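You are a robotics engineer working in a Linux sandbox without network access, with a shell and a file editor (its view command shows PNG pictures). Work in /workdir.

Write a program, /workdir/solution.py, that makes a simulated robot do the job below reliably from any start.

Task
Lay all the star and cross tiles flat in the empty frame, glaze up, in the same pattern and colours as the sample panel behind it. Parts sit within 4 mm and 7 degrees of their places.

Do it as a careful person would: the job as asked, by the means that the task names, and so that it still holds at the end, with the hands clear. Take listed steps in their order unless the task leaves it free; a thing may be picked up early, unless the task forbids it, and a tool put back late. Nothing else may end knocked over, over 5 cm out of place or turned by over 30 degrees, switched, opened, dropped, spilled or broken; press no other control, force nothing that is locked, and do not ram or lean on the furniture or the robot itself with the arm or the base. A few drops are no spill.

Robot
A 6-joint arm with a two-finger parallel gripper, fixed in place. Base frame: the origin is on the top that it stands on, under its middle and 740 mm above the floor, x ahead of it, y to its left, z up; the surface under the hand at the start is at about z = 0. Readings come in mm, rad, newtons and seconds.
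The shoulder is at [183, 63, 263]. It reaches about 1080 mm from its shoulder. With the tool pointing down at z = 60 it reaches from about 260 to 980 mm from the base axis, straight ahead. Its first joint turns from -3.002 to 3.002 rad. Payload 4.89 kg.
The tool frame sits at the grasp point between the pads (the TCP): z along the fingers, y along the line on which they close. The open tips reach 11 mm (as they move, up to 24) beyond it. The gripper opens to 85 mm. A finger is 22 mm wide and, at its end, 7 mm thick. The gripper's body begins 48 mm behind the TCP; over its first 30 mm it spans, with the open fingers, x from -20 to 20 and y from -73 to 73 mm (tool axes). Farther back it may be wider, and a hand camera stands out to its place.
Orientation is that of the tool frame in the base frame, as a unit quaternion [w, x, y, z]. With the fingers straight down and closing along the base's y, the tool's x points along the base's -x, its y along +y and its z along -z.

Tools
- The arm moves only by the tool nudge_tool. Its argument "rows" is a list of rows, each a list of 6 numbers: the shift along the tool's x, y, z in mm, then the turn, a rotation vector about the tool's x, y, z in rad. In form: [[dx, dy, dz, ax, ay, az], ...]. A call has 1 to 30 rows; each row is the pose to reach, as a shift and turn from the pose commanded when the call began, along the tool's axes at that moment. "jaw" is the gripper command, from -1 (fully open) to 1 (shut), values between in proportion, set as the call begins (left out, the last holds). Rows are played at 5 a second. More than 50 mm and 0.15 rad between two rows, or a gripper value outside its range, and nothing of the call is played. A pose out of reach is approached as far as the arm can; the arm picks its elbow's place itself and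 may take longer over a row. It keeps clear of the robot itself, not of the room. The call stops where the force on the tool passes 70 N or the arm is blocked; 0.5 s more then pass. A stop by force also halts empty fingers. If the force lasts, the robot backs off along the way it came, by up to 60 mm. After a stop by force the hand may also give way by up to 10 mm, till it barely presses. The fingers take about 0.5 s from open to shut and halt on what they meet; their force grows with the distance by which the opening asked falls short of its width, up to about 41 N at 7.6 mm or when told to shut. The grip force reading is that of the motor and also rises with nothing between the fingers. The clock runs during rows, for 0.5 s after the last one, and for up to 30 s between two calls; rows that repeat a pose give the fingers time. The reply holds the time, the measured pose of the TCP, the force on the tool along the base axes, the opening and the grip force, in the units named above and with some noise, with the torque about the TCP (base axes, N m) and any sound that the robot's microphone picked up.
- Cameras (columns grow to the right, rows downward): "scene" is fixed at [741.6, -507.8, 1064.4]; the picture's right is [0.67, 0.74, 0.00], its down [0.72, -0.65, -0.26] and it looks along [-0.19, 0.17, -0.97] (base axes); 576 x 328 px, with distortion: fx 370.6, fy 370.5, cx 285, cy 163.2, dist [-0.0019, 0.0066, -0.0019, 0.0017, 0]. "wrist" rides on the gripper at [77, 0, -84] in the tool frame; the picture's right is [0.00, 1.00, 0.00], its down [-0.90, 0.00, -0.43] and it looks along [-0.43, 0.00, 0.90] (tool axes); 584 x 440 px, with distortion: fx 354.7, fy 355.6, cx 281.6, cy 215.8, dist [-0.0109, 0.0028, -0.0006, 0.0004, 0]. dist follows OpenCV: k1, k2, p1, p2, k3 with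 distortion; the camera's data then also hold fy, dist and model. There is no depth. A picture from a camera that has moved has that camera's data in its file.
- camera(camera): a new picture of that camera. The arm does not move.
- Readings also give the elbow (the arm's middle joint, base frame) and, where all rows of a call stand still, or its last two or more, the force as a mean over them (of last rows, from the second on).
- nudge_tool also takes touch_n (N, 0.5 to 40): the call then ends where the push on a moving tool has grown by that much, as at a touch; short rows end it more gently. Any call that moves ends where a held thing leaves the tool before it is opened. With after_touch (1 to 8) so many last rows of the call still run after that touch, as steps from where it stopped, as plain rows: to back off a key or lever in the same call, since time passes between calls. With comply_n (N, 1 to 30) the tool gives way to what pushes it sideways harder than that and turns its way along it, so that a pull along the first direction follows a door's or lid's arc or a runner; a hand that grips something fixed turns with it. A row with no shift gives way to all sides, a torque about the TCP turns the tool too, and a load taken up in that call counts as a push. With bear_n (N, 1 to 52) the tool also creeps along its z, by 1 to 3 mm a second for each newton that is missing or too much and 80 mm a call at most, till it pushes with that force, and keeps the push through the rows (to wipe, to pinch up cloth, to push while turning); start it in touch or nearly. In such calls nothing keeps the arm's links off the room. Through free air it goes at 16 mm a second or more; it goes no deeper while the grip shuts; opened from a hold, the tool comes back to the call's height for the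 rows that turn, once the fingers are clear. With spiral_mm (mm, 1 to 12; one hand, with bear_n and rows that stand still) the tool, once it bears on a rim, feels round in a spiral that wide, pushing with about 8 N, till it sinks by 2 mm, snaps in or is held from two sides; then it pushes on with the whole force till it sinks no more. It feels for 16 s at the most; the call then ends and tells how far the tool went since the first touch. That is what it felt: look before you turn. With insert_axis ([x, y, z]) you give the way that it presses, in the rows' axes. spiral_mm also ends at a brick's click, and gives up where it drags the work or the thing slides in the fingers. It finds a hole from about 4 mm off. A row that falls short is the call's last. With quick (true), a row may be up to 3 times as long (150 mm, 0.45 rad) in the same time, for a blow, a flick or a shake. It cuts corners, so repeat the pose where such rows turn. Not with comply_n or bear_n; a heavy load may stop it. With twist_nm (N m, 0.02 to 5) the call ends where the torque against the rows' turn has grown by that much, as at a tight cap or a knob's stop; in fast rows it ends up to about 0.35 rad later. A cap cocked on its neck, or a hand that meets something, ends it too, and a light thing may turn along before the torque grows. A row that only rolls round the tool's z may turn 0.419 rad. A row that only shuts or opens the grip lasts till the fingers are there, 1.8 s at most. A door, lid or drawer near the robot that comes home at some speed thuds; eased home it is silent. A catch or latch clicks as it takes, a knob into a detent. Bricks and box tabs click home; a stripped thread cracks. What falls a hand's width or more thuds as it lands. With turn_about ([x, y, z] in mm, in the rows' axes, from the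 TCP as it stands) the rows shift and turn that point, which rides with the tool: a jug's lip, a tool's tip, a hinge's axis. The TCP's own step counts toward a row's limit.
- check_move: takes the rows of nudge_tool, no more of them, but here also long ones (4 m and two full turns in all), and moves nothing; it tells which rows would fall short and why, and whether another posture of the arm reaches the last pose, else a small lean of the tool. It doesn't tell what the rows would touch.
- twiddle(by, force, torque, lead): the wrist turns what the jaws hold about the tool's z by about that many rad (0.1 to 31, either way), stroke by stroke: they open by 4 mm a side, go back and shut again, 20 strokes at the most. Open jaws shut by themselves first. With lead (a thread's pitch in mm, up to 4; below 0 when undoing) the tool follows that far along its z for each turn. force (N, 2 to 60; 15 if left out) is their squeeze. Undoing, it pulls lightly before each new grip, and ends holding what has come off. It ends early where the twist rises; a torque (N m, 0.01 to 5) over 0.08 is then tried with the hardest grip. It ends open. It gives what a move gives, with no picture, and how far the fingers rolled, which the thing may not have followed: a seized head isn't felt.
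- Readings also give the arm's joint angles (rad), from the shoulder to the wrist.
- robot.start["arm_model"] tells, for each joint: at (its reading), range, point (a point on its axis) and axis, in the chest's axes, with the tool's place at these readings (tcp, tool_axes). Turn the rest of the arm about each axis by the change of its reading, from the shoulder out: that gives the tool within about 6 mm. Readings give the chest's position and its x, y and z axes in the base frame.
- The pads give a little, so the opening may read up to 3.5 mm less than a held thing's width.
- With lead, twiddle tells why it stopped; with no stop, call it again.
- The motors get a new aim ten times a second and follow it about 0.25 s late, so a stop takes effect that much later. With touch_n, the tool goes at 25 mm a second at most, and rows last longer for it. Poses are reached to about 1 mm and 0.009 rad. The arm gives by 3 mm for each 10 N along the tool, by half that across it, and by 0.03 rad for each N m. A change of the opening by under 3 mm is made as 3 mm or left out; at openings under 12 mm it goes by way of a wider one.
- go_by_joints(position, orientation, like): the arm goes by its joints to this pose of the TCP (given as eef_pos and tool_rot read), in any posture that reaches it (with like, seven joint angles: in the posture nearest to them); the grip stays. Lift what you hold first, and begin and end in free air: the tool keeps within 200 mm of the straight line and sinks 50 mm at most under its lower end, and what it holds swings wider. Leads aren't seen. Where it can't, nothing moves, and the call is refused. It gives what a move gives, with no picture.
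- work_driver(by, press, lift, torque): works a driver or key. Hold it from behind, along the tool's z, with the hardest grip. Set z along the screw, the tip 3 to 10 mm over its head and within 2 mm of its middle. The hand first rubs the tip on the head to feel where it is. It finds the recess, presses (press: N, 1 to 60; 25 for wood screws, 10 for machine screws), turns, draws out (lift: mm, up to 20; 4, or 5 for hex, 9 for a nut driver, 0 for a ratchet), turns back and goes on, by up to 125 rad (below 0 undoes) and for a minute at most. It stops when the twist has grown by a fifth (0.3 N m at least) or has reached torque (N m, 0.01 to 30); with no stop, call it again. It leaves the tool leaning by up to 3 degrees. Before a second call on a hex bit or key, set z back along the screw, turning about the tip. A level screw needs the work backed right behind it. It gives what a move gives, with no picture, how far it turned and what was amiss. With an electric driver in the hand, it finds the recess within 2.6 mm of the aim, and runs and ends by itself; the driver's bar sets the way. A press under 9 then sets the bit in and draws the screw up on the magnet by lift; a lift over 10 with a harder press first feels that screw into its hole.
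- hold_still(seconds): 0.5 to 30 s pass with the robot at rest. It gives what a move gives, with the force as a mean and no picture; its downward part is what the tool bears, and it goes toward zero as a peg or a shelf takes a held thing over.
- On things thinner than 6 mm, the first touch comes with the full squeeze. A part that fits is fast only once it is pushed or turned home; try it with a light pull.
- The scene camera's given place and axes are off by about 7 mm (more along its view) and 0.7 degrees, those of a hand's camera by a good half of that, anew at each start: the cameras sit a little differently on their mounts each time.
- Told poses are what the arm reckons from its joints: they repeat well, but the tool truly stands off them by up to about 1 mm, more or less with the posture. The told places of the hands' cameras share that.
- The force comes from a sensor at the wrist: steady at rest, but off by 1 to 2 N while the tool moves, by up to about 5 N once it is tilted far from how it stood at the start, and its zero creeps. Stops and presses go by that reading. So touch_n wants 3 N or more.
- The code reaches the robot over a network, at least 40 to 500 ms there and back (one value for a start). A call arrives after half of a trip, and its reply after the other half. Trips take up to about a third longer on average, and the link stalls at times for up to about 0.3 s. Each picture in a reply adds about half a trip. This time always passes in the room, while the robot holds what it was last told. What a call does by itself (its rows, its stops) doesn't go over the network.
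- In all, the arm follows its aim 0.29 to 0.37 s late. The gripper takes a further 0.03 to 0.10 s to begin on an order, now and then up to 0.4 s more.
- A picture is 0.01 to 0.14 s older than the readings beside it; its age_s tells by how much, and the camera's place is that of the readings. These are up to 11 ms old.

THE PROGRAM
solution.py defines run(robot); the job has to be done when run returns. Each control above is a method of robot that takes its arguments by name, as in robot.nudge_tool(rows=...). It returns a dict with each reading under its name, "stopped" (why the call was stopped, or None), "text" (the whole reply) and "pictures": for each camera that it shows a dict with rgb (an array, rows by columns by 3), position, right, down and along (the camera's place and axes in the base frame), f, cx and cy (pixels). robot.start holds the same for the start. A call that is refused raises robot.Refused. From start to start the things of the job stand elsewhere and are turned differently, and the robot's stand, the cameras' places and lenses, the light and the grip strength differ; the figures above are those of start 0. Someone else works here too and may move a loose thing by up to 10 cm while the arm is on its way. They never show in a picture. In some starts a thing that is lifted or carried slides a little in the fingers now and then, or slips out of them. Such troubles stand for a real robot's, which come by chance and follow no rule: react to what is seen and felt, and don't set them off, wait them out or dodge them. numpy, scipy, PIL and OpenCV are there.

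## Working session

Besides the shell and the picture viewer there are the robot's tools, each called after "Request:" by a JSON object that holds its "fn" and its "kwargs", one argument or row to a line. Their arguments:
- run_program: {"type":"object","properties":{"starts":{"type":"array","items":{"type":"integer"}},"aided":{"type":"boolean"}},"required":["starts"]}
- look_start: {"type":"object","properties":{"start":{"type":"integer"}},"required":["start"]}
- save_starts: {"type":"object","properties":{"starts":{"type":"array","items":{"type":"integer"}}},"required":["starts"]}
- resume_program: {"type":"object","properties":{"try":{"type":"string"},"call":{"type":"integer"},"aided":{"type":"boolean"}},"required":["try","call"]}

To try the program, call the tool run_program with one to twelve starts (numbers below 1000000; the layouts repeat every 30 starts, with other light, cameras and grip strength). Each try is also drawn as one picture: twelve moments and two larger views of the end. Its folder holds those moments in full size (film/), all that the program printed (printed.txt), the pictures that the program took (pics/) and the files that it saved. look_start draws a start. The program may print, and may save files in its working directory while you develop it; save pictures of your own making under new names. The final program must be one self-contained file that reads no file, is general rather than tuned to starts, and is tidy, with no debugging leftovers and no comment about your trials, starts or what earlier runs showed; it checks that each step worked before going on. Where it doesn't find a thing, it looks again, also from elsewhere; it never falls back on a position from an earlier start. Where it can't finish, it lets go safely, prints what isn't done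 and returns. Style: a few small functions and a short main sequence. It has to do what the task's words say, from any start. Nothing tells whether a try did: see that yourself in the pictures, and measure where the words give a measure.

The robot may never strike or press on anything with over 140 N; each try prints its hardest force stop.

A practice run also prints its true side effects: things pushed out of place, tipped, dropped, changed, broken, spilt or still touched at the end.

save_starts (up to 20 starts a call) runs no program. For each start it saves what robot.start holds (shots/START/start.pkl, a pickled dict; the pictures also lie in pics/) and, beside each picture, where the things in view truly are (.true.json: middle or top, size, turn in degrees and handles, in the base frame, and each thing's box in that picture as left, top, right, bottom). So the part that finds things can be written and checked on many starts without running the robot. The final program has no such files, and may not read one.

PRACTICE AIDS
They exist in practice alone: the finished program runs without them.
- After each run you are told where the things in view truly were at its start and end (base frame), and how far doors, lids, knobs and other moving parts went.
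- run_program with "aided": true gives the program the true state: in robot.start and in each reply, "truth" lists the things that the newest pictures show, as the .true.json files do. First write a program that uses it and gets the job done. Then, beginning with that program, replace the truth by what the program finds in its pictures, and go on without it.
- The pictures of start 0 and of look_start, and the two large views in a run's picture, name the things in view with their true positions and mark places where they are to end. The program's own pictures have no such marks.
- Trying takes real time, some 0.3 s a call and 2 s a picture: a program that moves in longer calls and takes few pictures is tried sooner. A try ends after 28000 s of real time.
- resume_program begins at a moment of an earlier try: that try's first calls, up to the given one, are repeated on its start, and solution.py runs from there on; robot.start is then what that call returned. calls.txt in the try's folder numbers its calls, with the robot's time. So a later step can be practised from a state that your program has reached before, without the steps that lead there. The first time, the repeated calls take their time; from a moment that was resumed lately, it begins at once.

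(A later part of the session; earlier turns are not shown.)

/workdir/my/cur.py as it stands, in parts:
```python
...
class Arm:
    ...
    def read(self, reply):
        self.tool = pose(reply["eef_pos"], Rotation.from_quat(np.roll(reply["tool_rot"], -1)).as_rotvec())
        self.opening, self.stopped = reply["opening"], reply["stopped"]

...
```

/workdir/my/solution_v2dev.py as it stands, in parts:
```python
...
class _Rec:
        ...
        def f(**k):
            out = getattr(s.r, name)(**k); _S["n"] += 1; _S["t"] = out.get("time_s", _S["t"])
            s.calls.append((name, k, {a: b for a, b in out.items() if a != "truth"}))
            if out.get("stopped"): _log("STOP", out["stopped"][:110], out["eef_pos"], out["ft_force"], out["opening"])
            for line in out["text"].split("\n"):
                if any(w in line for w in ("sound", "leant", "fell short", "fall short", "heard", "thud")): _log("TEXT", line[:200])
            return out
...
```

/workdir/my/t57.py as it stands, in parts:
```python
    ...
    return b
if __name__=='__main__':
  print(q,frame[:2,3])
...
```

```bash
cd /workdir && cat my/t56.py | head -40; echo ----; cat my/odd.sh; ls runs/036_start50 runs/036_start50/film; cat runs/036_start50/printed.txt | head
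```

```text
import numpy as np
# frame x y yaw | 4 corners | 6 edges | stars (w/y/b)
D={20:"290 -535 -87|357 -631 94;237 -640 3;224 -438 -87;345 -432 -177|284 -435 -176;229 -499 -87;234 -579 -86;296 -635 3;348 -491 93;353 -570 93|245 -457 -87;330 -532 -87;255 -617 -87;326 -453 -86;251 -537 -131",
21:"522 -237 1|621 -175 -179;623 -297 91;421 -177 -89;422 -298 0|421 -237 -90;482 -297 0;563 -297 0;481 -177 -179;561 -177 -180;622 -237 90|442 -278 0;521 -195 0;602 -275 0;441 -198 45;523 -277 1",
22:"534 252 -1|636 312 179;635 190 88;433 193 -1;435 314 -90|434 254 -91;494 192 -1;573 190 -1;496 313 179;576 312 179;634 251 90|453 213 -1;535 292 -1;613 211 0;454 293 -1;533 212 -1",
23:"525 260 2|624 323 -177;627 202 93;426 196 5;422 317 -87|487 198 2;425 256 -88;567 201 2;563 321 -178;484 317 -178;624 264 93|446 218 -43;524 300 47;605 223 2;442 297 -43;526 220 3",
24:"527 171 2|424 228 -88;626 234 -179;428 108 2;629 114 92|426 168 -88;489 110 2;568 113 2;485 230 -179;626 174 91;564 232 -179|448 129 -44;525 211 1;607 133 -43;445 208 47;527 131 2",
25:"210 536 47|234 650 -133;322 568 138;185 422 47;97 504 -43|141 462 -43;226 466 47;281 524 47;139 548 -133;193 606 -133;277 609 137|183 451 47;180 565 47;292 567 2;125 505 47;238 509 47",
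26:"190 557 41|227 668 -138;306 577 131;154 446 38;75 536 -49|115 491 -49;200 486 41;261 538 41;121 576 -139;181 628 -139;265 623 131|158 476 41;164 588 41;105 535 -4;278 579 -4;218 528 86",
27:"541 238 1|641 300 -179;643 179 91;438 298 -90;442 176 0|502 177 1;440 237 -90;582 178 1;580 299 -179;500 298 -179;641 240 90|462 198 -44;539 278 1;621 200 1;460 276 1;541 198 46",
28:"539 256 1|639 318 -180;438 314 -89;641 197 91;440 193 1|439 254 -89;500 195 1;580 196 1;578 316 -179;498 315 -179;638 257 91|459 215 -44;536 295 1;619 217 1;459 294 1;539 216 -44",
29:"270 -528 -91|326 -630 88;333 -430 179;208 -627 -1;212 -427 -92|272 -429 179;210 -487 -91;209 -567 -91;331 -489 89;329 -570 89;266 -629 -2|232 -448 -91;230 -527 -91;227 -607 -91;311 -449 -92;310 -530 -91"}
P=[[(a*100.5,b*60.5) for a in(-1,1) for b in(-1,1)],[(a*40,b*60) for a in(-1,1) for b in(-1,1)]+[(100,0),(-100,0)],[(a*80,b*40) for a in(-1,0,1) for b in(-1,1)]]
for k,s in D.items():
    f,*g=s.split('|'); x,y,a=map(float,f.split()); c,sn=np.cos(np.radians(a)),np.sin(np.radians(a)); e=[];r=[];used=set()
    for grp,pl,per in zip(g,P,(90,90,45)):
        for t in grp.split(';'):
            u,v,w=map(float,t.split()); p=np.array([c*(u-x)+sn*(v-y),-sn*(u-x)+c*(v-y)]); d=np.linalg.norm(np.array(pl)-p,axis=1)
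            e.append(d.min()); used.add(pl[d.argmin()]); r.append(abs((w-a+per/2)%per-per/2))
    print(k,'places',len(used),'worst mm %.1f'%max(e),'worst deg',max(r))
----
#!/bin/bash
for d in "$@"; do echo "== $d $(tail -1 $d/printed.txt | cut -c1-60) | $(grep real $d/log.txt) | worst $(grep inspect $d/log.txt | tail -1 | grep -oE ':[0-9.]+/' | tr -d ':/' | sort -n | tail -1)"; grep -E "FAILED|STOP|REFOUND|CLOSE|LOOK_FOR|HINTS|TEXT|NONE|survey.*: |Stopped|Trace|Error|DROP|SLID|FALLEN|NEIGHB" $d/log.txt | sed -E 's/; the commanded pose[^[]*\[/ [/; s/stopped in row/row/; s/the force on the tool changed by as much as was asked/touch/' | cut -c1-${W:-150}; done
runs/036_start50:
calls.txt
film
film.png
pics
printed.txt
solution.py

runs/036_start50/film:
00_0s.png
01_45s.png
02_79s.png
03_112s.png
04_160s.png
05_228s.png
06_363s.png
07_542s.png
08_709s.png
09_830s.png
10_974s.png
11_1121s.png
All tiles lie in the frame as in the sample.
```

```bash
cd /workdir && python3 - <<'E'
src=open('my/t56.py').read()
head='''import numpy as np
D={50:"290 -535 -87|356 -631 93;236 -640 4;223 -439 -86;344 -430 -178|284 -435 -177;228 -499 -87;234 -579 -86;296 -635 2;347 -491 94;352 -571 93|246 -457 -87;330 -532 -87;255 -618 -86;324 -452 -87;250 -537 -132",
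51:"522 -237 1|622 -176 -179;623 -296 90;421 -177 -90;422 -299 0|422 -238 -89;483 -297 0;563 -297 0;483 -176 -179;563 -177 -179;621 -236 90|443 -278 45;522 -197 1;603 -276 45;443 -198 46;523 -278 1",
52:"534 252 -1|636 312 179;633 190 89;434 194 -1;435 313 -91|434 253 -91;494 193 -1;574 192 0;495 312 179;575 311 179;633 250 88|456 214 -1;535 292 -1;613 210 -1;456 292 -1;534 212 -1",
53:"525 260 2|623 324 -178;627 203 92;427 196 2;423 317 -87|486 198 2;426 257 -88;567 201 2;563 321 -178;483 318 -178;625 265 93|447 217 -43;525 300 46;607 223 2;444 297 2;527 221 2",
54:"527 171 2|423 229 -89;626 235 -179;428 108 2;630 114 92|427 169 -89;489 111 2;569 112 1;485 230 -179;627 173 91;565 233 -178|448 130 -44;524 212 2;608 133 -44;446 209 47;528 132 1",
55:"210 536 47|232 651 -133;322 569 137;97 503 -44;185 421 47|142 463 -43;227 467 47;280 525 47;137 547 -133;279 609 137;192 605 -132|184 451 47;180 563 47;293 567 2;126 506 47;238 510 47",
56:"190 557 41|226 669 -139;306 578 131;154 445 41;74 535 -49|116 491 -50;200 486 41;260 539 41;120 576 -139;181 628 -139;265 623 131|157 475 41;163 588 41;276 580 -4;104 536 41;217 527 86",
57:"541 238 1|640 299 -180;442 177 1;439 297 -89;641 180 91|501 178 1;441 237 -89;581 179 1;580 298 -179;500 297 -179;639 240 91|462 197 -45;540 278 1;620 199 1;460 278 1;541 199 46",
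58:"539 256 1|639 316 -177;438 314 -90;639 197 92;440 194 2|439 254 -89;500 196 1;580 197 1;578 316 -180;498 314 -179;639 257 91|462 216 -44;537 295 1;620 218 1;459 295 1;541 216 -44",
59:"270 -528 -91|207 -628 -2;329 -629 88;334 -429 178;212 -426 -91|273 -427 179;211 -487 -92;209 -567 -92;332 -490 88;330 -570 88;268 -628 -3|233 -447 -92;231 -527 -91;229 -607 -92;312 -449 -92;310 -529 -91"}
'''
open('my/t59.py','w').write(head+src[src.index('P=[['):])
E
python3 my/t59.py
python3 - <<'E'
import cv2,glob,numpy as np
im=cv2.imread('/workdir/runs/036_start50/film.png'); print(im.shape)
for s in range(50,60):
    calls=[l.split() for l in open(f'/workdir/runs/036_start{s}/calls.txt')]
    from collections import Counter
    print(s,Counter(c[3] for c in calls))
E
```

```text
50 places 15 worst mm 2.0 worst deg 1.0
51 places 15 worst mm 2.7 worst deg 1.0
52 places 15 worst mm 2.8 worst deg 1.0
53 places 15 worst mm 1.5 worst deg 1.0
54 places 15 worst mm 1.9 worst deg 1.0
55 places 15 worst mm 2.3 worst deg 1.0
56 places 15 worst mm 1.8 worst deg 1.0
57 places 15 worst mm 2.0 worst deg 1.0
58 places 15 worst mm 2.7 worst deg 2.0
59 places 15 worst mm 1.8 worst deg 2.0
(1000, 1280, 3)
50 Counter({'nudge_tool': 439, 'camera': 115, 'check_move': 41, 'hold_still': 10})
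51 Counter({'nudge_tool': 237, 'camera': 70, 'check_move': 21, 'hold_still': 1})
52 Counter({'nudge_tool': 230, 'camera': 68, 'check_move': 20})
53 Counter({'nudge_tool': 246, 'camera': 73, 'check_move': 21})
54 Counter({'nudge_tool': 247, 'camera': 73, 'check_move': 21})
55 Counter({'nudge_tool': 253, 'camera': 74, 'check_move': 22, 'hold_still': 1})
56 Counter({'nudge_tool': 256, 'camera': 80, 'check_move': 23})
57 Counter({'nudge_tool': 243, 'camera': 72, 'check_move': 22})
58 Counter({'nudge_tool': 244, 'camera': 80, 'check_move': 21, 'hold_still': 1})
59 Counter({'nudge_tool': 247, 'camera': 72, 'check_move': 24})
```

View /workdir/runs/036_start50/film.png

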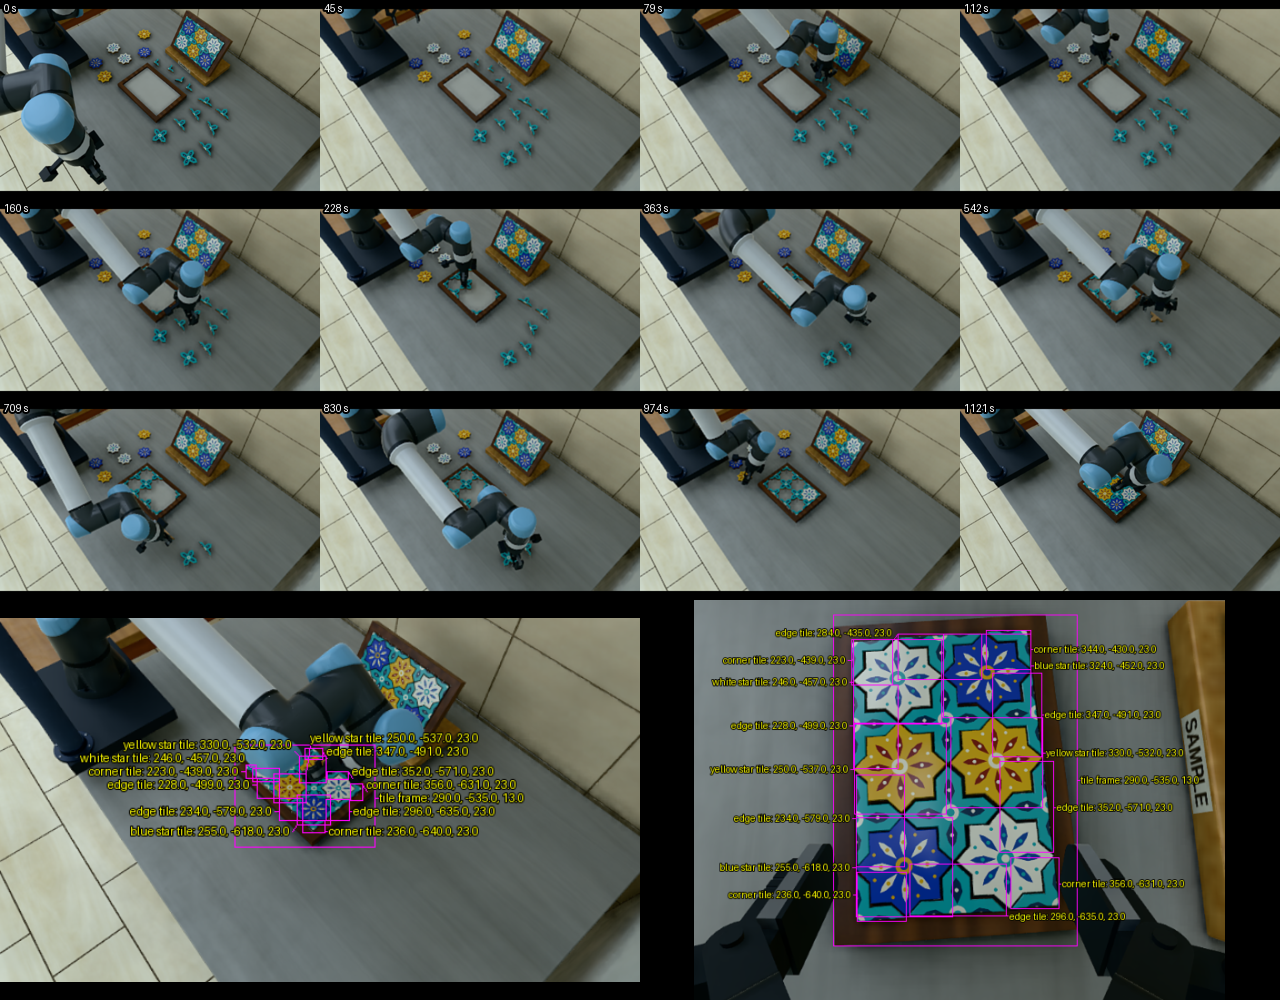

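```bash
cd /workdir && cat > my/t60.py <<'E'
import cv2,glob,sys,numpy as np
def files(d): return sorted(glob.glob(d+'/pics/*.png'),key=lambda f:(int(f.split('/')[-1].split('_')[0]),f))
ims=[]
for d in sorted(glob.glob(f'runs/{sys.argv[1]}_start*'),key=lambda d:int(d.split('start')[1])):
    fs=[f for f in files(d) if 'wrist' in f]
    pair=[cv2.resize(np.uint8(255*(cv2.imread(f)/255.)**.75),(350,264),interpolation=cv2.INTER_AREA) for f in (fs[5],fs[-1])]
    im=np.hstack(pair); cv2.putText(im,d.split('start')[1],(8,28),0,1,(0,0,255),2); ims.append(im)
ims+=[ims[0]*0]*(len(ims)%2)
cv2.imwrite('my/ends.png',np.vstack([np.hstack(ims[i:i+2]) for i in range(0,len(ims),2)]))
E
python3 my/t60.py 036; grep -n "hold_still" -B6 -A6 src/p3_arm.py | head -60
```

```text
162-        if opening is not None:
163-            options["jaw"], self.asked = float(np.clip(1 - 2 * opening / OPEN, -1, 1)), min(opening, OPEN)
164-        while tools:
165-            tools = path(self.tool, tools[0], 46, 0.143) + tools[1:]
166-            self.read(self.robot.nudge_tool(rows=self.rows(tools[:23]), **options))
167-            if self.stopped:
168:                self.read(self.robot.hold_still(seconds=0.5))
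169-                return False
170-            tools = tools[23:]
171-        return True
172-
173-    def route(self, goal, height):
174-        """The shortest clear way to a pose that crosses the table with the TCP at this height or above.
```

View /workdir/my/ends.png

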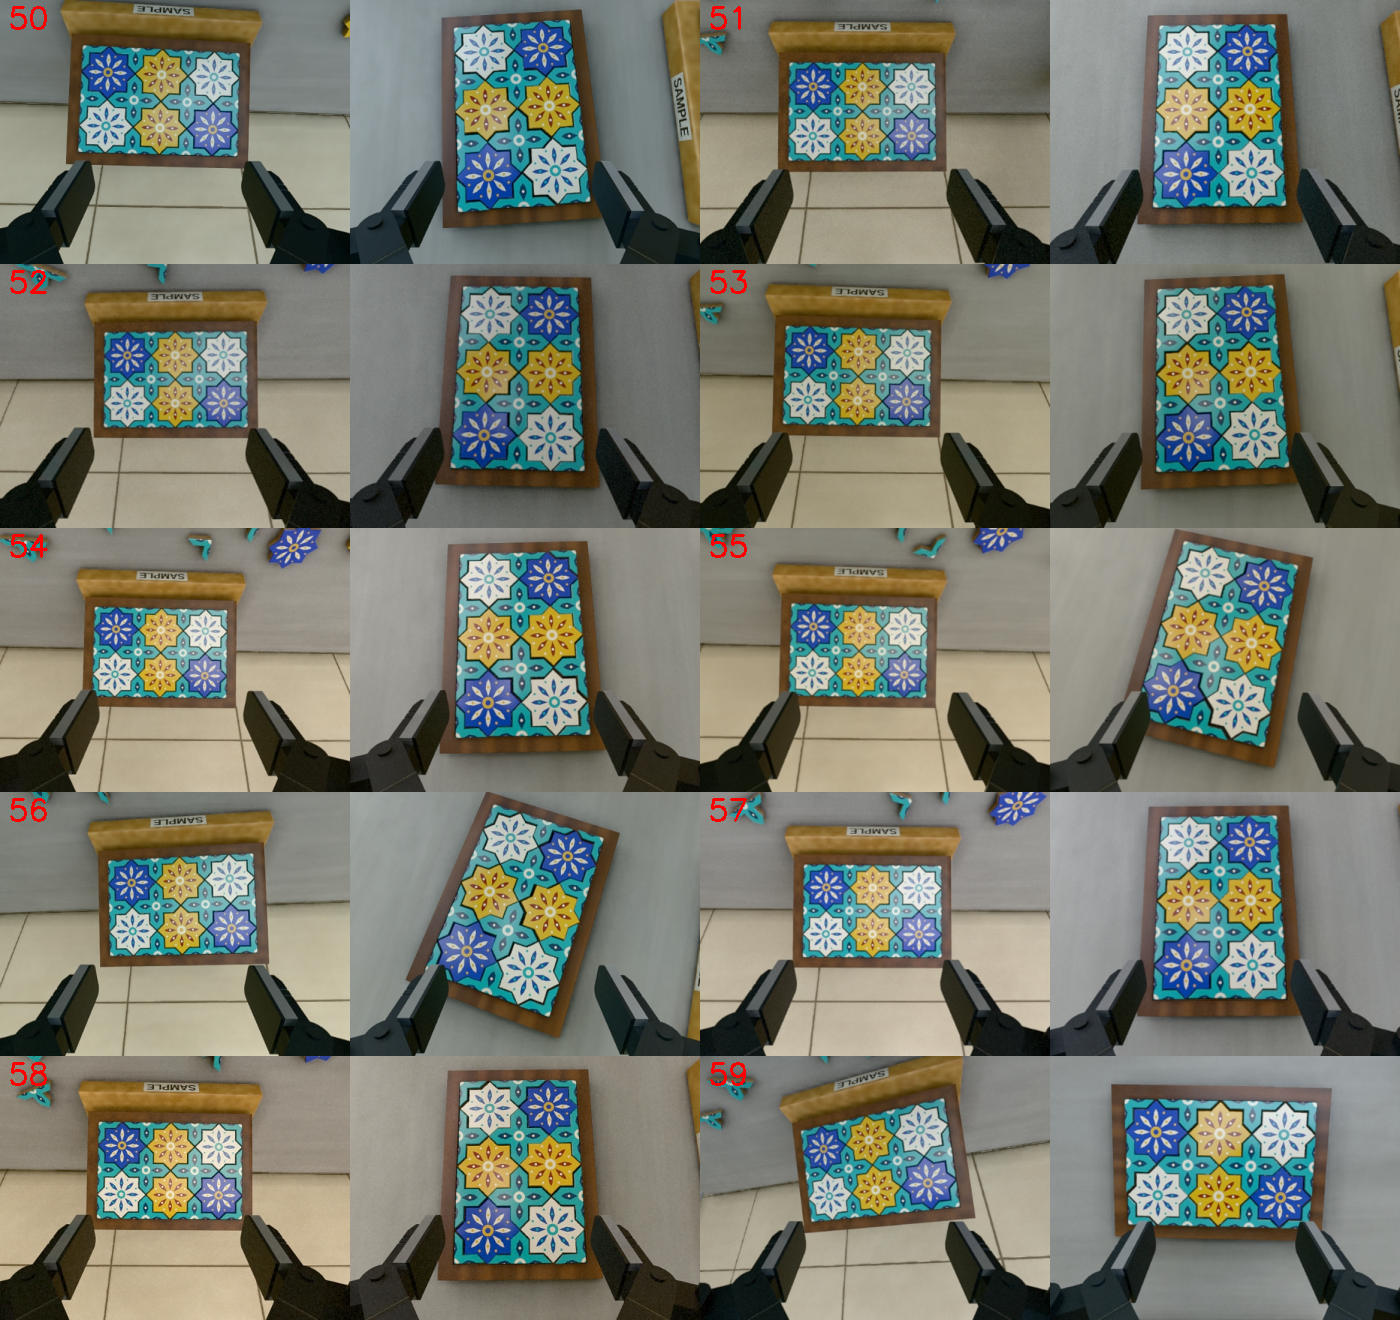

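```bash
cd /workdir && for s in 50 51 52 53 54 55 56 57 58 59; do echo "== $s"; awk '{c=substr($4,1,2); if(c=="nu")printf "."; else if(c=="ca")printf "c"; else if(c=="ch")printf " k"; else printf "[H%s]",$1} END{print ""}' runs/036_start$s/calls.txt; done
```

```text
== 50
..c.c.c.c..c.c.c.c.c.c.c k....c.......c.c k....c........c.c k....c......c..c k.....c........c..c k....c.......c.c k....c.....c.c k....c......c.c k....c......c.c k.......c k.....c.....c.c k....[H182].c.c.c.. k....[H196]...c.c.. k........c.c.. k....[H224]...c.c.. k........c.c.. k....[H252]...c.c.. k........c.c.. k....[H280]...c.c.. k....[H294]..c.c.c. k....[H308]...c.c.. k........c.c.. k....[H336]...c.c.. k........c.c. k....[H363]...c.c.. k........c.c. k........c.c. k.....c.c k......c......c.c k....[H429].c.c.c.c k....c.......c.c k.......c k....c.....c.c.c.c k....c......c.c k....c.......c.c k.......c k....c.....c.c k.....c......c.c k.......c k....c.....c.c k....c.....c.c k....c.......c.c.c
== 51
.c.c.c.c..c.c.c.c.c.c.c k.....c.....c..c k....c.......c.c k.....c......c.c k....c......c.c k....c.....c.c k....c.....c.c k....c.....c.c k....c.....c.c k....c........c.c k.....c...[H170]..c..c k.....c........c..c k.....c.....c.c k....c......c.c.c k....c......c.c k.......c k....c......c.c k....c.....c.c k.......c k....c.....c.c k.......c k....c......c.c.c
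== 52
.c.c.c.c.c.c.c.c.c.c.c k....c.....c.c k....c.........c.c k....c.....c.c k.....c.....c.c k.....c.....c.c k....c......c.c k....c.....c.c k....c.....c.c k....c.........c.c k.....c.....c..c k.....c......c.c k........c k....c.....c.c k....c......c.c k....c.....c.c k....c........c.c k.......c k.....c.....c.c k....c.....c.c k....c........c.c.c
== 53
.c.c.c.c.c.c.c.c.c.c.c k....c......c.c k....c.......c.c.c.c k....c.....c.c k....c.....c.c k.....c......c..c k....c.....c.c k.....c...........c.c k....c.....c.c k....c........c.c k.....c.......c..c k.....c......c.c k....c.....c..c k.........c k....c.....c.c k.....c......c.c k....c.....c.c k....c.....c.c k.......c k....c.....c.c k....c.....c.c k....c......c.c.c
== 54
.c.c.c.c.c..c.c.c.c.c.c.c.c k....c.....c.c k....c........c.c k....c.......c.c k....c......c.c k.....c......c.c k....c......c..c k....c.....c.c k....c.......c.c k.....c.....c.c k....c......c..c k.....c.....c.c k....c........c.c k........c k....c......c.c k.....c.....c.c k....c......c.c k....c.....c.c k.......c k....c.......c.c k....c.....c.c k....c........c.c.c
== 55
.c.c.c.c.c.c.c.c.c.c.c k.....c.c k....c.....c.c k....c.....c.c k....c.....c.c k....c........c.c k....c......c.c k....c.....c..c k.....c.......c.c k.....c.....c.c k.....c...[H163]..c..c k.....c....c.c..c k.....c.......c.c k.......c k.....c.......c.c k....c.....c.c k....c.......c.c k....c.......c.c k....c.........c.c k....c.....c.c k.......c k....c.....c.c k....c.........c.c.c
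== 56
.c.c.c.c.c.c.c.c.c.c.c k....c.....c.c.c.c k....c......c.c k....c.....c.c k....c.....c.c.c.c k....c......c.c k.....c.....c.c k....c.....c.c k....c......c.c k....c.....c.c k....c.....c.c k.....c.....c..c k.......c k.....c........c.c k.....c.......c..c.c k.......c k....c.....c.c k....c......c.c k....c.....c.c k....c.....c.c k....c.......c.c k.......c k.....c.....c.c k....c.....c.c.c
== 57
.c.c.c.c.c.c.c.c.c.c.c k.....c.c k....c.....c.c k.....c.....c.c k....c.......c.c k....c.....c.c k....c......c.c k.....c.....c.c k....c.......c.c k....c.....c.c k.....c.....c.c k....c.....c..c k......c.....c.c k........c k....c.........c.c k....c.......c.c k.......c k....c......c.c.c k....c.....c.c k....c......c.c k........c k....c.....c.c k....c.......c.c.c
== 58
.c.c.c.c.c.c.c.c.c.c.c k....c.....c.c k......c......c.c k....c......c.c k....c.....c.c k.....c.....c..c.c k....c.....c.c k....c.......c.c k....c........c.c k......c.....c.c k....c.....c.c.c k.....c.......c.c k....c......c.c.c.c k....c.....c.c k....[H235].c.c.c.c.c.c k....c.....c.c k....c........c.c k....c.....c.c k.....c.....c.c k.......c k....c.....c.c k....c.....c.c.c
== 59
.c.c.c.c..c.c.c.c.c.c k.....c.....c.c k.....c.c k....c.....c.c k....c.....c.c k....c.....c.c k....c.....c.c k....c......c.c k.......c k....c.....c..c k....c.....c.c k....c.......c.c k....c......c.c k.......c k.....c.....c.c k.......c k....c.....c.c k....c.......c.c k.......c k....c......c.c k....c......c.c k....c......c..c k.......c k....c......c.c k....c.....c.c.c
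```

```bash
cd /workdir && cat > my/sheet.py <<'E'
"""sheet.py run first last [columns width]: the pictures of a run between two calls"""
import cv2,glob,sys,numpy as np
def pics(d):
    fs=sorted(glob.glob(d+'/pics/*.png'),key=lambda f:(int(f.split('/')[-1].split('_')[0]),f))
    calls=[l.split() for l in open(d+'/calls.txt')]
    return dict(zip([int(c[0]) for c in calls if c[3]=='camera'],fs[2:]))
def sheet(items,n=6,w=292):
    ims=[]
    for name,f in items:
        im=cv2.resize(np.uint8(255*(cv2.imread(f)/255.)**.75),(w,w*440//584),interpolation=cv2.INTER_AREA); cv2.putText(im,str(name),(4,18),0,.6,(0,0,255),2); ims.append(im)
    ims+=[ims[0]*0]*(-len(ims)%n)
    cv2.imwrite('my/sheet.png',np.vstack([np.hstack(ims[i:i+n]) for i in range(0,len(ims),n)]))
if __name__=='__main__':
    P=pics(sys.argv[1]); a,b=map(int,sys.argv[2:4])
    sheet([(c,f) for c,f in P.items() if a<=c<=b],*map(int,sys.argv[4:]))
E
python3 my/sheet.py runs/036_start50 174 440 7 250
```

```text
(no output)
```

View /workdir/my/sheet.png

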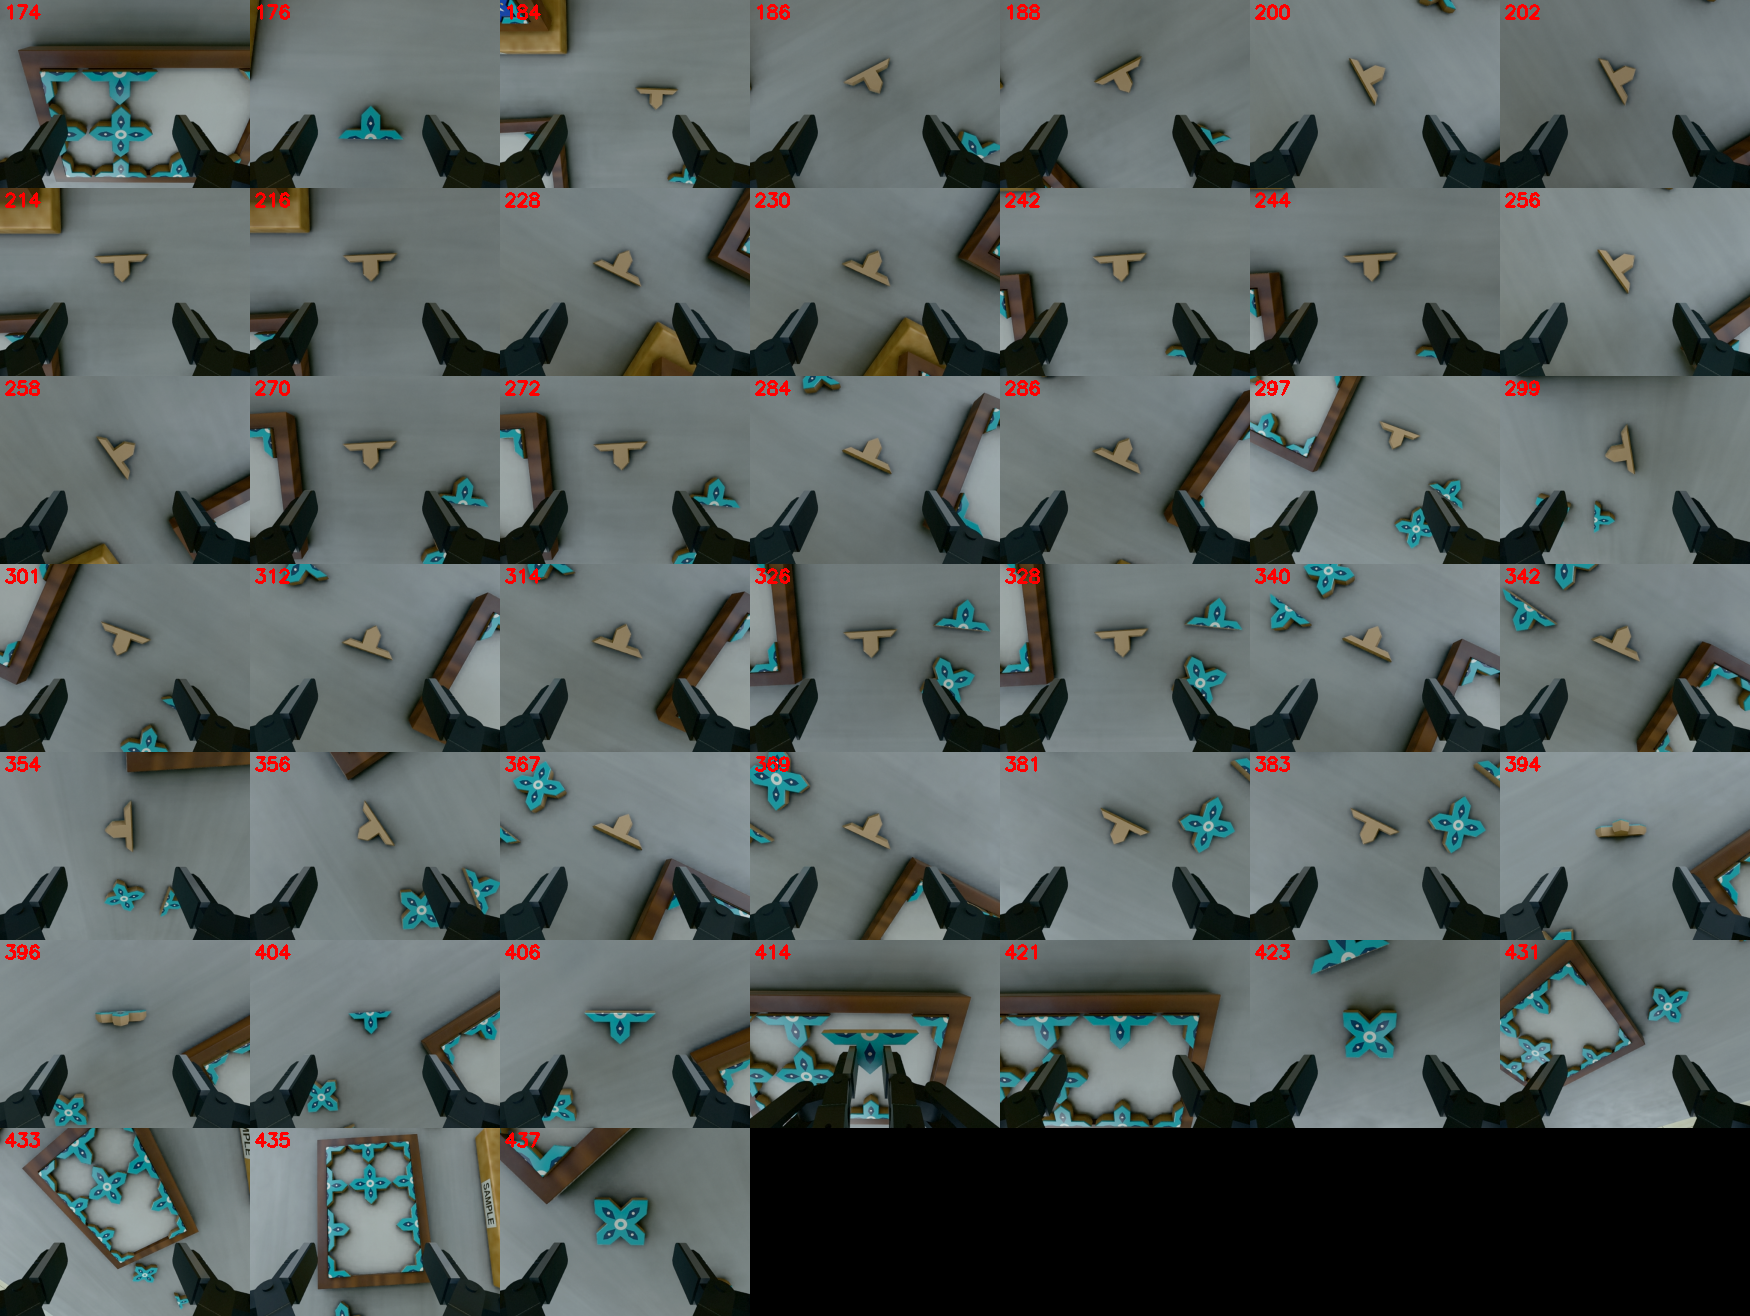

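```bash
cd /workdir && cat src/p3_arm.py; sed -n 186,216p runs/036_start50/calls.txt | awk '{printf "%s:%s:%s ",$1,$2,substr($4,1,3)}'; cat build.sh
```

```text
# ---------------------------------------------------------------- the arm

SHOULDER_AXIS = np.array([60.0, 0.0, 263.0])
UPPER_ARM, FOREARM, WRIST_OFFSET, WRIST_LINK, HAND = 425.0, 392.0, 134.0, 100.0, 242.0
SPAN, SWING_LIMIT, ROLL_LIMIT = (154.0, 800.0), 2.1, 2.88    # shoulder to wrist; first and last joint
OWN_BODY = [((-125, -245, 60), (152, 115, 102)), ((-10, -70, 0), (130, 70, 330))]    # plate and column
POST, POST_BERTH = (-57.0, -188.0), 65.0    # the post on the plate, and how far the robot keeps from it
OPEN, CRUISE = 85.0, 70.0    # the widest opening; the least height of the TCP when it travels


class Stuck(Exception):
    """The job can't go on."""


def hand_pose(yaw, tilt=0.0):
    """Fingers down, camera looking along yaw; a positive tilt turns the fingers toward the camera's side."""
    return level(yaw=yaw) @ pose(turn=(0, np.pi + tilt, 0))


def tip_reach(opening):
    """How far the fingertips stand beyond the TCP."""
    return np.interp(opening, [21, 34, 43, 55, 68, 77, 85], [24.1, 23.2, 22.1, 19.7, 16.7, 13.9, 11.0])


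def finger_points(opening):
    """Points on the lower ends of the fingers, in the tool's axes."""
    profile = [(out, up) for up in range(0, 21, 4) for out in (0, np.interp(up, [0, 10, 20], [7.5, 10, 15]))]
    return np.array([[x, side * (opening / 2 + out), tip_reach(opening) - up]
                     for side in (-1, 1) for x in (-11, -4, 4, 11) for out, up in profile])


def hand_bodies(opening):
    """Convex bodies that cover the hand in the wrist picture, in the tool's axes."""
    y, z = opening / 2, tip_reach(opening)
    pad = [(10, y, z - 0.5), (10, y + 9, z - 0.5), (11, y, z - 40), (14, y + 17, z - 20)]
    links = [(15, y + 2, z - 32), (17, y + 20, z - 22), (20, 0, -58), (20, y / 2 + 55, -45)]
    return [[(front * x, side * y, z) for x, y, z in body for front in (-1, 1)]
            for body in (pad, links) for side in (-1, 1)]


def wrist_axes(positions, fingers):
    """For tool positions and finger directions: the wrist, the shoulder's axis and the wrist link's."""
    wrist = positions - HAND * fingers
    x, y = (wrist - SHOULDER_AXIS)[:, :2].T
    swing = np.arctan2(y, x) - np.arcsin(np.minimum(WRIST_OFFSET / np.hypot(x, y), 1))
    side = np.c_[-np.sin(swing), np.cos(swing), 0 * swing]
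    link = np.cross(fingers, side)
    return wrist, side, link / norm(link, axis=1, keepdims=True)


def roll_of(tools):
    """The last joint's angle at these tool poses."""
    link = wrist_axes(tools[:, :3, 3], tools[:, :3, 2])[2]
    return np.arctan2((link * tools[:, :3, 1]).sum(1), -(link * tools[:, :3, 0]).sum(1))


def arm_balls(tools):
    """Balls that cover arm and hand at these tool poses, and how far the joints are from their ends."""
    wrist, side, link = wrist_axes(tools[:, :3, 3], tools[:, :3, 2])
    ahead, up = np.cross(side, [0, 0, 1]), np.array([0, 0, 1])
    far_end = wrist - WRIST_LINK * link - WRIST_OFFSET * side
    out, high = ((far_end - SHOULDER_AXIS) * ahead).sum(1), far_end[:, 2] - SHOULDER_AXIS[2]
    span = np.hypot(out, high)
    lean = np.arctan2(out, high) - np.arccos(np.clip(
        (UPPER_ARM ** 2 + span ** 2 - FOREARM ** 2) / (2 * UPPER_ARM * span), -1, 1))
    elbow = SHOULDER_AXIS + UPPER_ARM * (np.sin(lean)[:, None] * ahead + np.cos(lean)[:, None] * up)

    def on_tool(*point):
        return tools[:, :3, :3] @ point + tools[:, :3, 3]

    rods = [((SHOULDER_AXIS + elbow) / 2 + 138 * side, elbow + 138 * side, 55, 5),
            (elbow + 20 * side, elbow + 147 * side, 58, 3), (elbow + 7 * side, far_end + 7 * side, 42, 10),
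            (far_end - 13 * side, far_end + 134 * side, 44, 5), (wrist - 110 * link, wrist + 10 * link, 44, 4),
            (on_tool(0, 0, -HAND - 20), on_tool(0, 0, -95), 43, 5), (on_tool(50, 0, -100), on_tool(80, 0, -95), 26, 2),
            (on_tool(0, -50, -55), on_tool(0, 50, -55), 25, 4), (on_tool(0, -40, -10), on_tool(0, 40, -10), 16, 4)]
    centres = np.stack([a + s * (b - a) for a, b, _, n in rods for s in np.linspace(0, 1, n)], 1)
    radii = np.array([radius for _, _, radius, n in rods for _ in range(n)])
    sideways, swing = abs((tools[:, :3, 2] * side).sum(1)), abs(np.arctan2(ahead[:, 1], ahead[:, 0]))
    spare = np.min([span - SPAN[0], SPAN[1] - span, out - 60, 300 * (SWING_LIMIT - swing),
                    300 * (ROLL_LIMIT - abs(roll_of(tools))), 300 * (0.76 - sideways)], 0)
    return centres, radii, spare


def box_gap(points, low, high):
    beyond = np.maximum(np.subtract(low, points), points - np.array(high))
    return norm(np.maximum(beyond, 0), axis=-1) + np.minimum(beyond.max(-1), 0)


def clearance(tools, panels):
    """The room that the arm has at each tool pose; below zero where it has none or can't reach.

    The sample leans on a stand, and the table ends at a wall behind that.  The last balls are the gripper's,
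    which may come near the table; what the fingers meet down there is left to finger_gap.
    """
    tools = np.asarray(tools)
    centres, radii, spare = arm_balls(tools)
    gaps = [box_gap(centres, *box) - radii for box in OWN_BODY]
    gaps.append(norm(centres[..., :2] - POST, axis=-1) - POST_BERTH - radii)
    gaps.append(centres[:, :-8, 2] - radii[:-8] - 15)
    for panel in panels:
        on_table = apply(inv(beneath(panel)), centres)
        gaps += [box_gap(apply(inv(panel), centres), (-140, -100, -30), (140, 100, 0)) - radii,
                 box_gap(on_table[:, :-4], (*FOOT[0], 0), (*FOOT[2], FOOT_TOP)) - radii[:-4],
                 box_gap(on_table, (-140, 20, 0), (140, 115, 160)) - radii,
                 190 - on_table[..., 1] - radii]
    return np.minimum(np.hstack(gaps).min(1), np.where(spare > 0, 15 + spare, spare))


def path(start, goal, step, turn=0.13):
    """Evenly spaced tool poses along a straight line, rolling the way the last joint allows."""
    ends = np.array([start, goal])
    rolls = roll_of(ends)

    def at(s):
        def blend(pair):
            return np.outer(1 - s, pair[0]) + np.outer(s, pair[1])

        position, z, roll = blend(ends[:, :3, 3]), blend(ends[:, :3, 2]), blend(rolls)
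        z /= norm(z, axis=1, keepdims=True)
        link = wrist_axes(position, z)[2]
        x = -np.cos(roll) * link - np.sin(roll) * np.cross(z, link)
        tools = np.tile(np.eye(4), (len(s), 1, 1))
        tools[:, :3] = np.stack([x, np.cross(z, x), z, position], 2)
        return tools

    fine = np.linspace(0, 1, 41)
    tools = at(fine)
    turns = Rotation.from_matrix(tools[:, :3, :3])
    effort = np.maximum(norm(np.diff(tools[:, :3, 3], axis=0), axis=1) / step,
                        (turns[:-1].inv() * turns[1:]).magnitude() / turn)
    effort = np.r_[0, np.cumsum(effort + 1e-9)]
    return list(at(np.interp(np.linspace(0, effort[-1], int(effort[-1]) + 2)[1:], effort, fine)))


class Arm:
    """Moves the hand and takes its pictures."""

    def __init__(self, robot):
        self.robot, self.mount, self.panels, self.hub, self.asked = robot, np.eye(4), [], None, OPEN
        self.read(robot.start)
        self.camera = inv(self.tool) @ told_pose(robot.start["pictures"]["wrist"])

    def read(self, reply):
        self.tool = pose(reply["eef_pos"], Rotation.from_quat(np.roll(reply["tool_rot"], -1)).as_rotvec())
        self.opening, self.stopped = reply["opening"], reply["stopped"]

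    def holds(self):
        return self.opening > self.asked + 4

    def look(self):
        """A wrist view, taken once the arm is at rest, as a picture is older than the pose told with it."""
        time.sleep(0.35)
        picture = self.robot.camera(camera="wrist")["pictures"]["wrist"]
        self.tool = told_pose(picture) @ inv(self.camera)
        return View(picture, self.mount, [apply(self.tool, body) for body in hand_bodies(self.opening)])

    def rows(self, tools):
        return [difference(self.tool, tool).tolist() for tool in tools]

    def follow(self, tools, opening=None, **options):
        """Plays tool poses; False where the robot stopped on the way."""
        if opening is not None:
            options["jaw"], self.asked = float(np.clip(1 - 2 * opening / OPEN, -1, 1)), min(opening, OPEN)
        while tools:
            tools = path(self.tool, tools[0], 46, 0.143) + tools[1:]
            self.read(self.robot.nudge_tool(rows=self.rows(tools[:23]), **options))
            if self.stopped:
                self.read(self.robot.hold_still(seconds=0.5))
                return False
            tools = tools[23:]
        return True

    def route(self, goal, height):
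        """The shortest clear way to a pose that crosses the table with the TCP at this height or above.

        Where the arm's reach doesn't allow going straight up so far, the way climbs on a slope.
        """
        ways = []
        for z in (height, height + 50, 260, CRUISE):
            a, b = (raised(T, max(0, z - T[2, 3])) for T in (self.tool, goal))
            ways.append([a, b, goal])
            for T in (a, b) if self.hub is not None else ():
                middle = level(*self.hub[:2], max(height, min(a[2, 3], b[2, 3]))) @ hand_pose(heading(T) + np.pi)
                ways.append([a, middle, b, goal])
        wanted = min(25, *clearance([self.tool, goal], self.panels)) - 3
        best = 5, None
        for way in ways:
            legs = [(a, b) for a, b in zip([self.tool] + way, way) if norm(difference(a, b)) > 1e-6]
            tools = [T for leg in legs for T in path(*leg, 42)] or [goal]
            room = clearance(tools, self.panels).min()
            if room >= wanted:
                return tools
            best = max(best, (room, tools), key=lambda option: option[0])
        return best[1]

    def travel(self, goal, height=CRUISE):
        """Goes to a pose through free air, opening the hand if it is empty; True once it is there."""
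        tools = self.route(goal, height)
        if tools is None or not self.follow(tools, None if self.holds() else OPEN):
            return False
        return norm(difference(self.tool, goal)[:3]) < 10

    def back_out(self, height):
        """From a tight spot, rises to a height and shifts the hand, unturned, to where the arm has more room."""
        top = raised(self.tool, max(0, height - self.tool[2, 3]))
        room = clearance([self.tool, top], self.panels).min()
        ways = [path(top, pose(shift) @ top, 25) for shift in lifted(220 * circle(18))]
        ways = [way for way in ways if clearance(way, self.panels).min() > room - 2]
        if room < 35 and ways:
            self.follow([top] + max(ways, key=lambda way: clearance(way, self.panels).sum()))

    def can_reach(self, *tools):
        return "would fall short" not in self.robot.check_move(rows=self.rows(tools))["text"]

    def settle(self, goal, within, **options):
        """Works off what a move has left over; False where the robot stopped or falls short."""
        for _ in range(4):
            off = difference(self.tool, goal)
            if norm(off[:2]) < within and abs(off[2]) < within and norm(off[3:]) < within / 50:
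                break
            if not self.follow(path(self.tool, goal, 20), **options):
                return False
        return norm(difference(self.tool, goal)[:3]) < 2.5

    def lower(self, goal, within):
        """Goes down to a pose, the last part slowly; False where it touched something first."""
        near = raised(goal, np.clip(self.tool[2, 3] - goal[2, 3], 0, 20))
        return (self.follow(path(self.tool, near, 5) + path(near, goal, 2), touch_n=4)
                and self.settle(goal, within, touch_n=4))

    def sink(self):
        """Goes straight down till what it holds rests on something."""
        self.follow(path(self.tool, raised(self.tool, 20 - self.tool[2, 3]), 3), touch_n=4)

    def grip(self, width=0.0):
        """Grips with the full force, but lets the fingers, which lengthen as they close, go little further."""
        self.follow([self.tool] * 3, width - 14 if width > 26 else 0)

    def rise(self, dz, opening=None):
        """Goes straight up, after the fingers have moved if an opening is given."""
        wait, off = [] if opening is None else [self.tool] * 4, raised(self.tool, 6)
        return self.follow(wait + [off] + path(off, raised(self.tool, dz), 20), opening)

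    def aim(self, point, distance, direction=(0, 0, -1), yaws=np.arange(0, 360, 30) * DEG):
        """Brings a point into the upper middle of the wrist picture and returns that view, or None."""
        lens = self.camera @ self.mount
        ray = lens[:3, :3] @ [0, -0.1, 1]
        tools = np.array([hand_pose(yaw, tilt * DEG) for yaw in yaws for tilt in (-35, -20, -5, 10, 20, 35, 50)])
        tools[:, :3, 3] = point - tools[:, :3, :3] @ (lens[:3, 3] + distance * ray)
        room = clearance(tools, self.panels)
        askew = np.arccos(np.clip(tools[:, :3, :3] @ ray @ direction / norm(ray) / norm(direction), -1, 1))
        cost = askew / 0.25 + abs(roll_of(tools) - roll_of(self.tool[None])) + np.maximum(50 - room, 0) / 10
        usable = (room > 20) & (tools[:, 2, 3] > 85)
        for k in [k for k in np.argsort(cost) if usable[k]][:9:3]:
            if self.travel(tools[k], 85):
                return self.look()
        return None


186:311.9:cam 187:313.4:nud 188:313.9:cam 189:325.0:nud 190:326.7:nud 191:326.8:che 192:328.3:nud 193:331.4:nud 194:333.1:nud 195:334.7:nud 196:335.8:hol 197:338.1:nud 198:339.6:nud 199:342.7:nud 200:343.1:cam 201:344.3:nud 202:344.8:cam 203:355.3:nud 204:358.2:nud 205:358.3:che 206:360.0:nud 207:362.9:nud 208:364.4:nud 209:366.4:nud 210:370.9:nud 211:373.3:nud 212:374.8:nud 213:376.3:nud 214:376.8:cam 215:377.7:nud 216:378.2:cam #!/bin/bash
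cd /workdir/src
cat p1_things.py p2_vision.py p3_arm.py p4_job.py > /workdir/solution.py
[ "$1" = final ] || cat dev_tail.py >> /workdir/solution.py
[ "$1" = drop ] && (echo "_SEED = ${2:-0}"; cat dev_drop.py) >> /workdir/solution.py
[ "$1" = fall ] && (echo "_CASES = $2"; cat dev_fall.py) >> /workdir/solution.py
true
```

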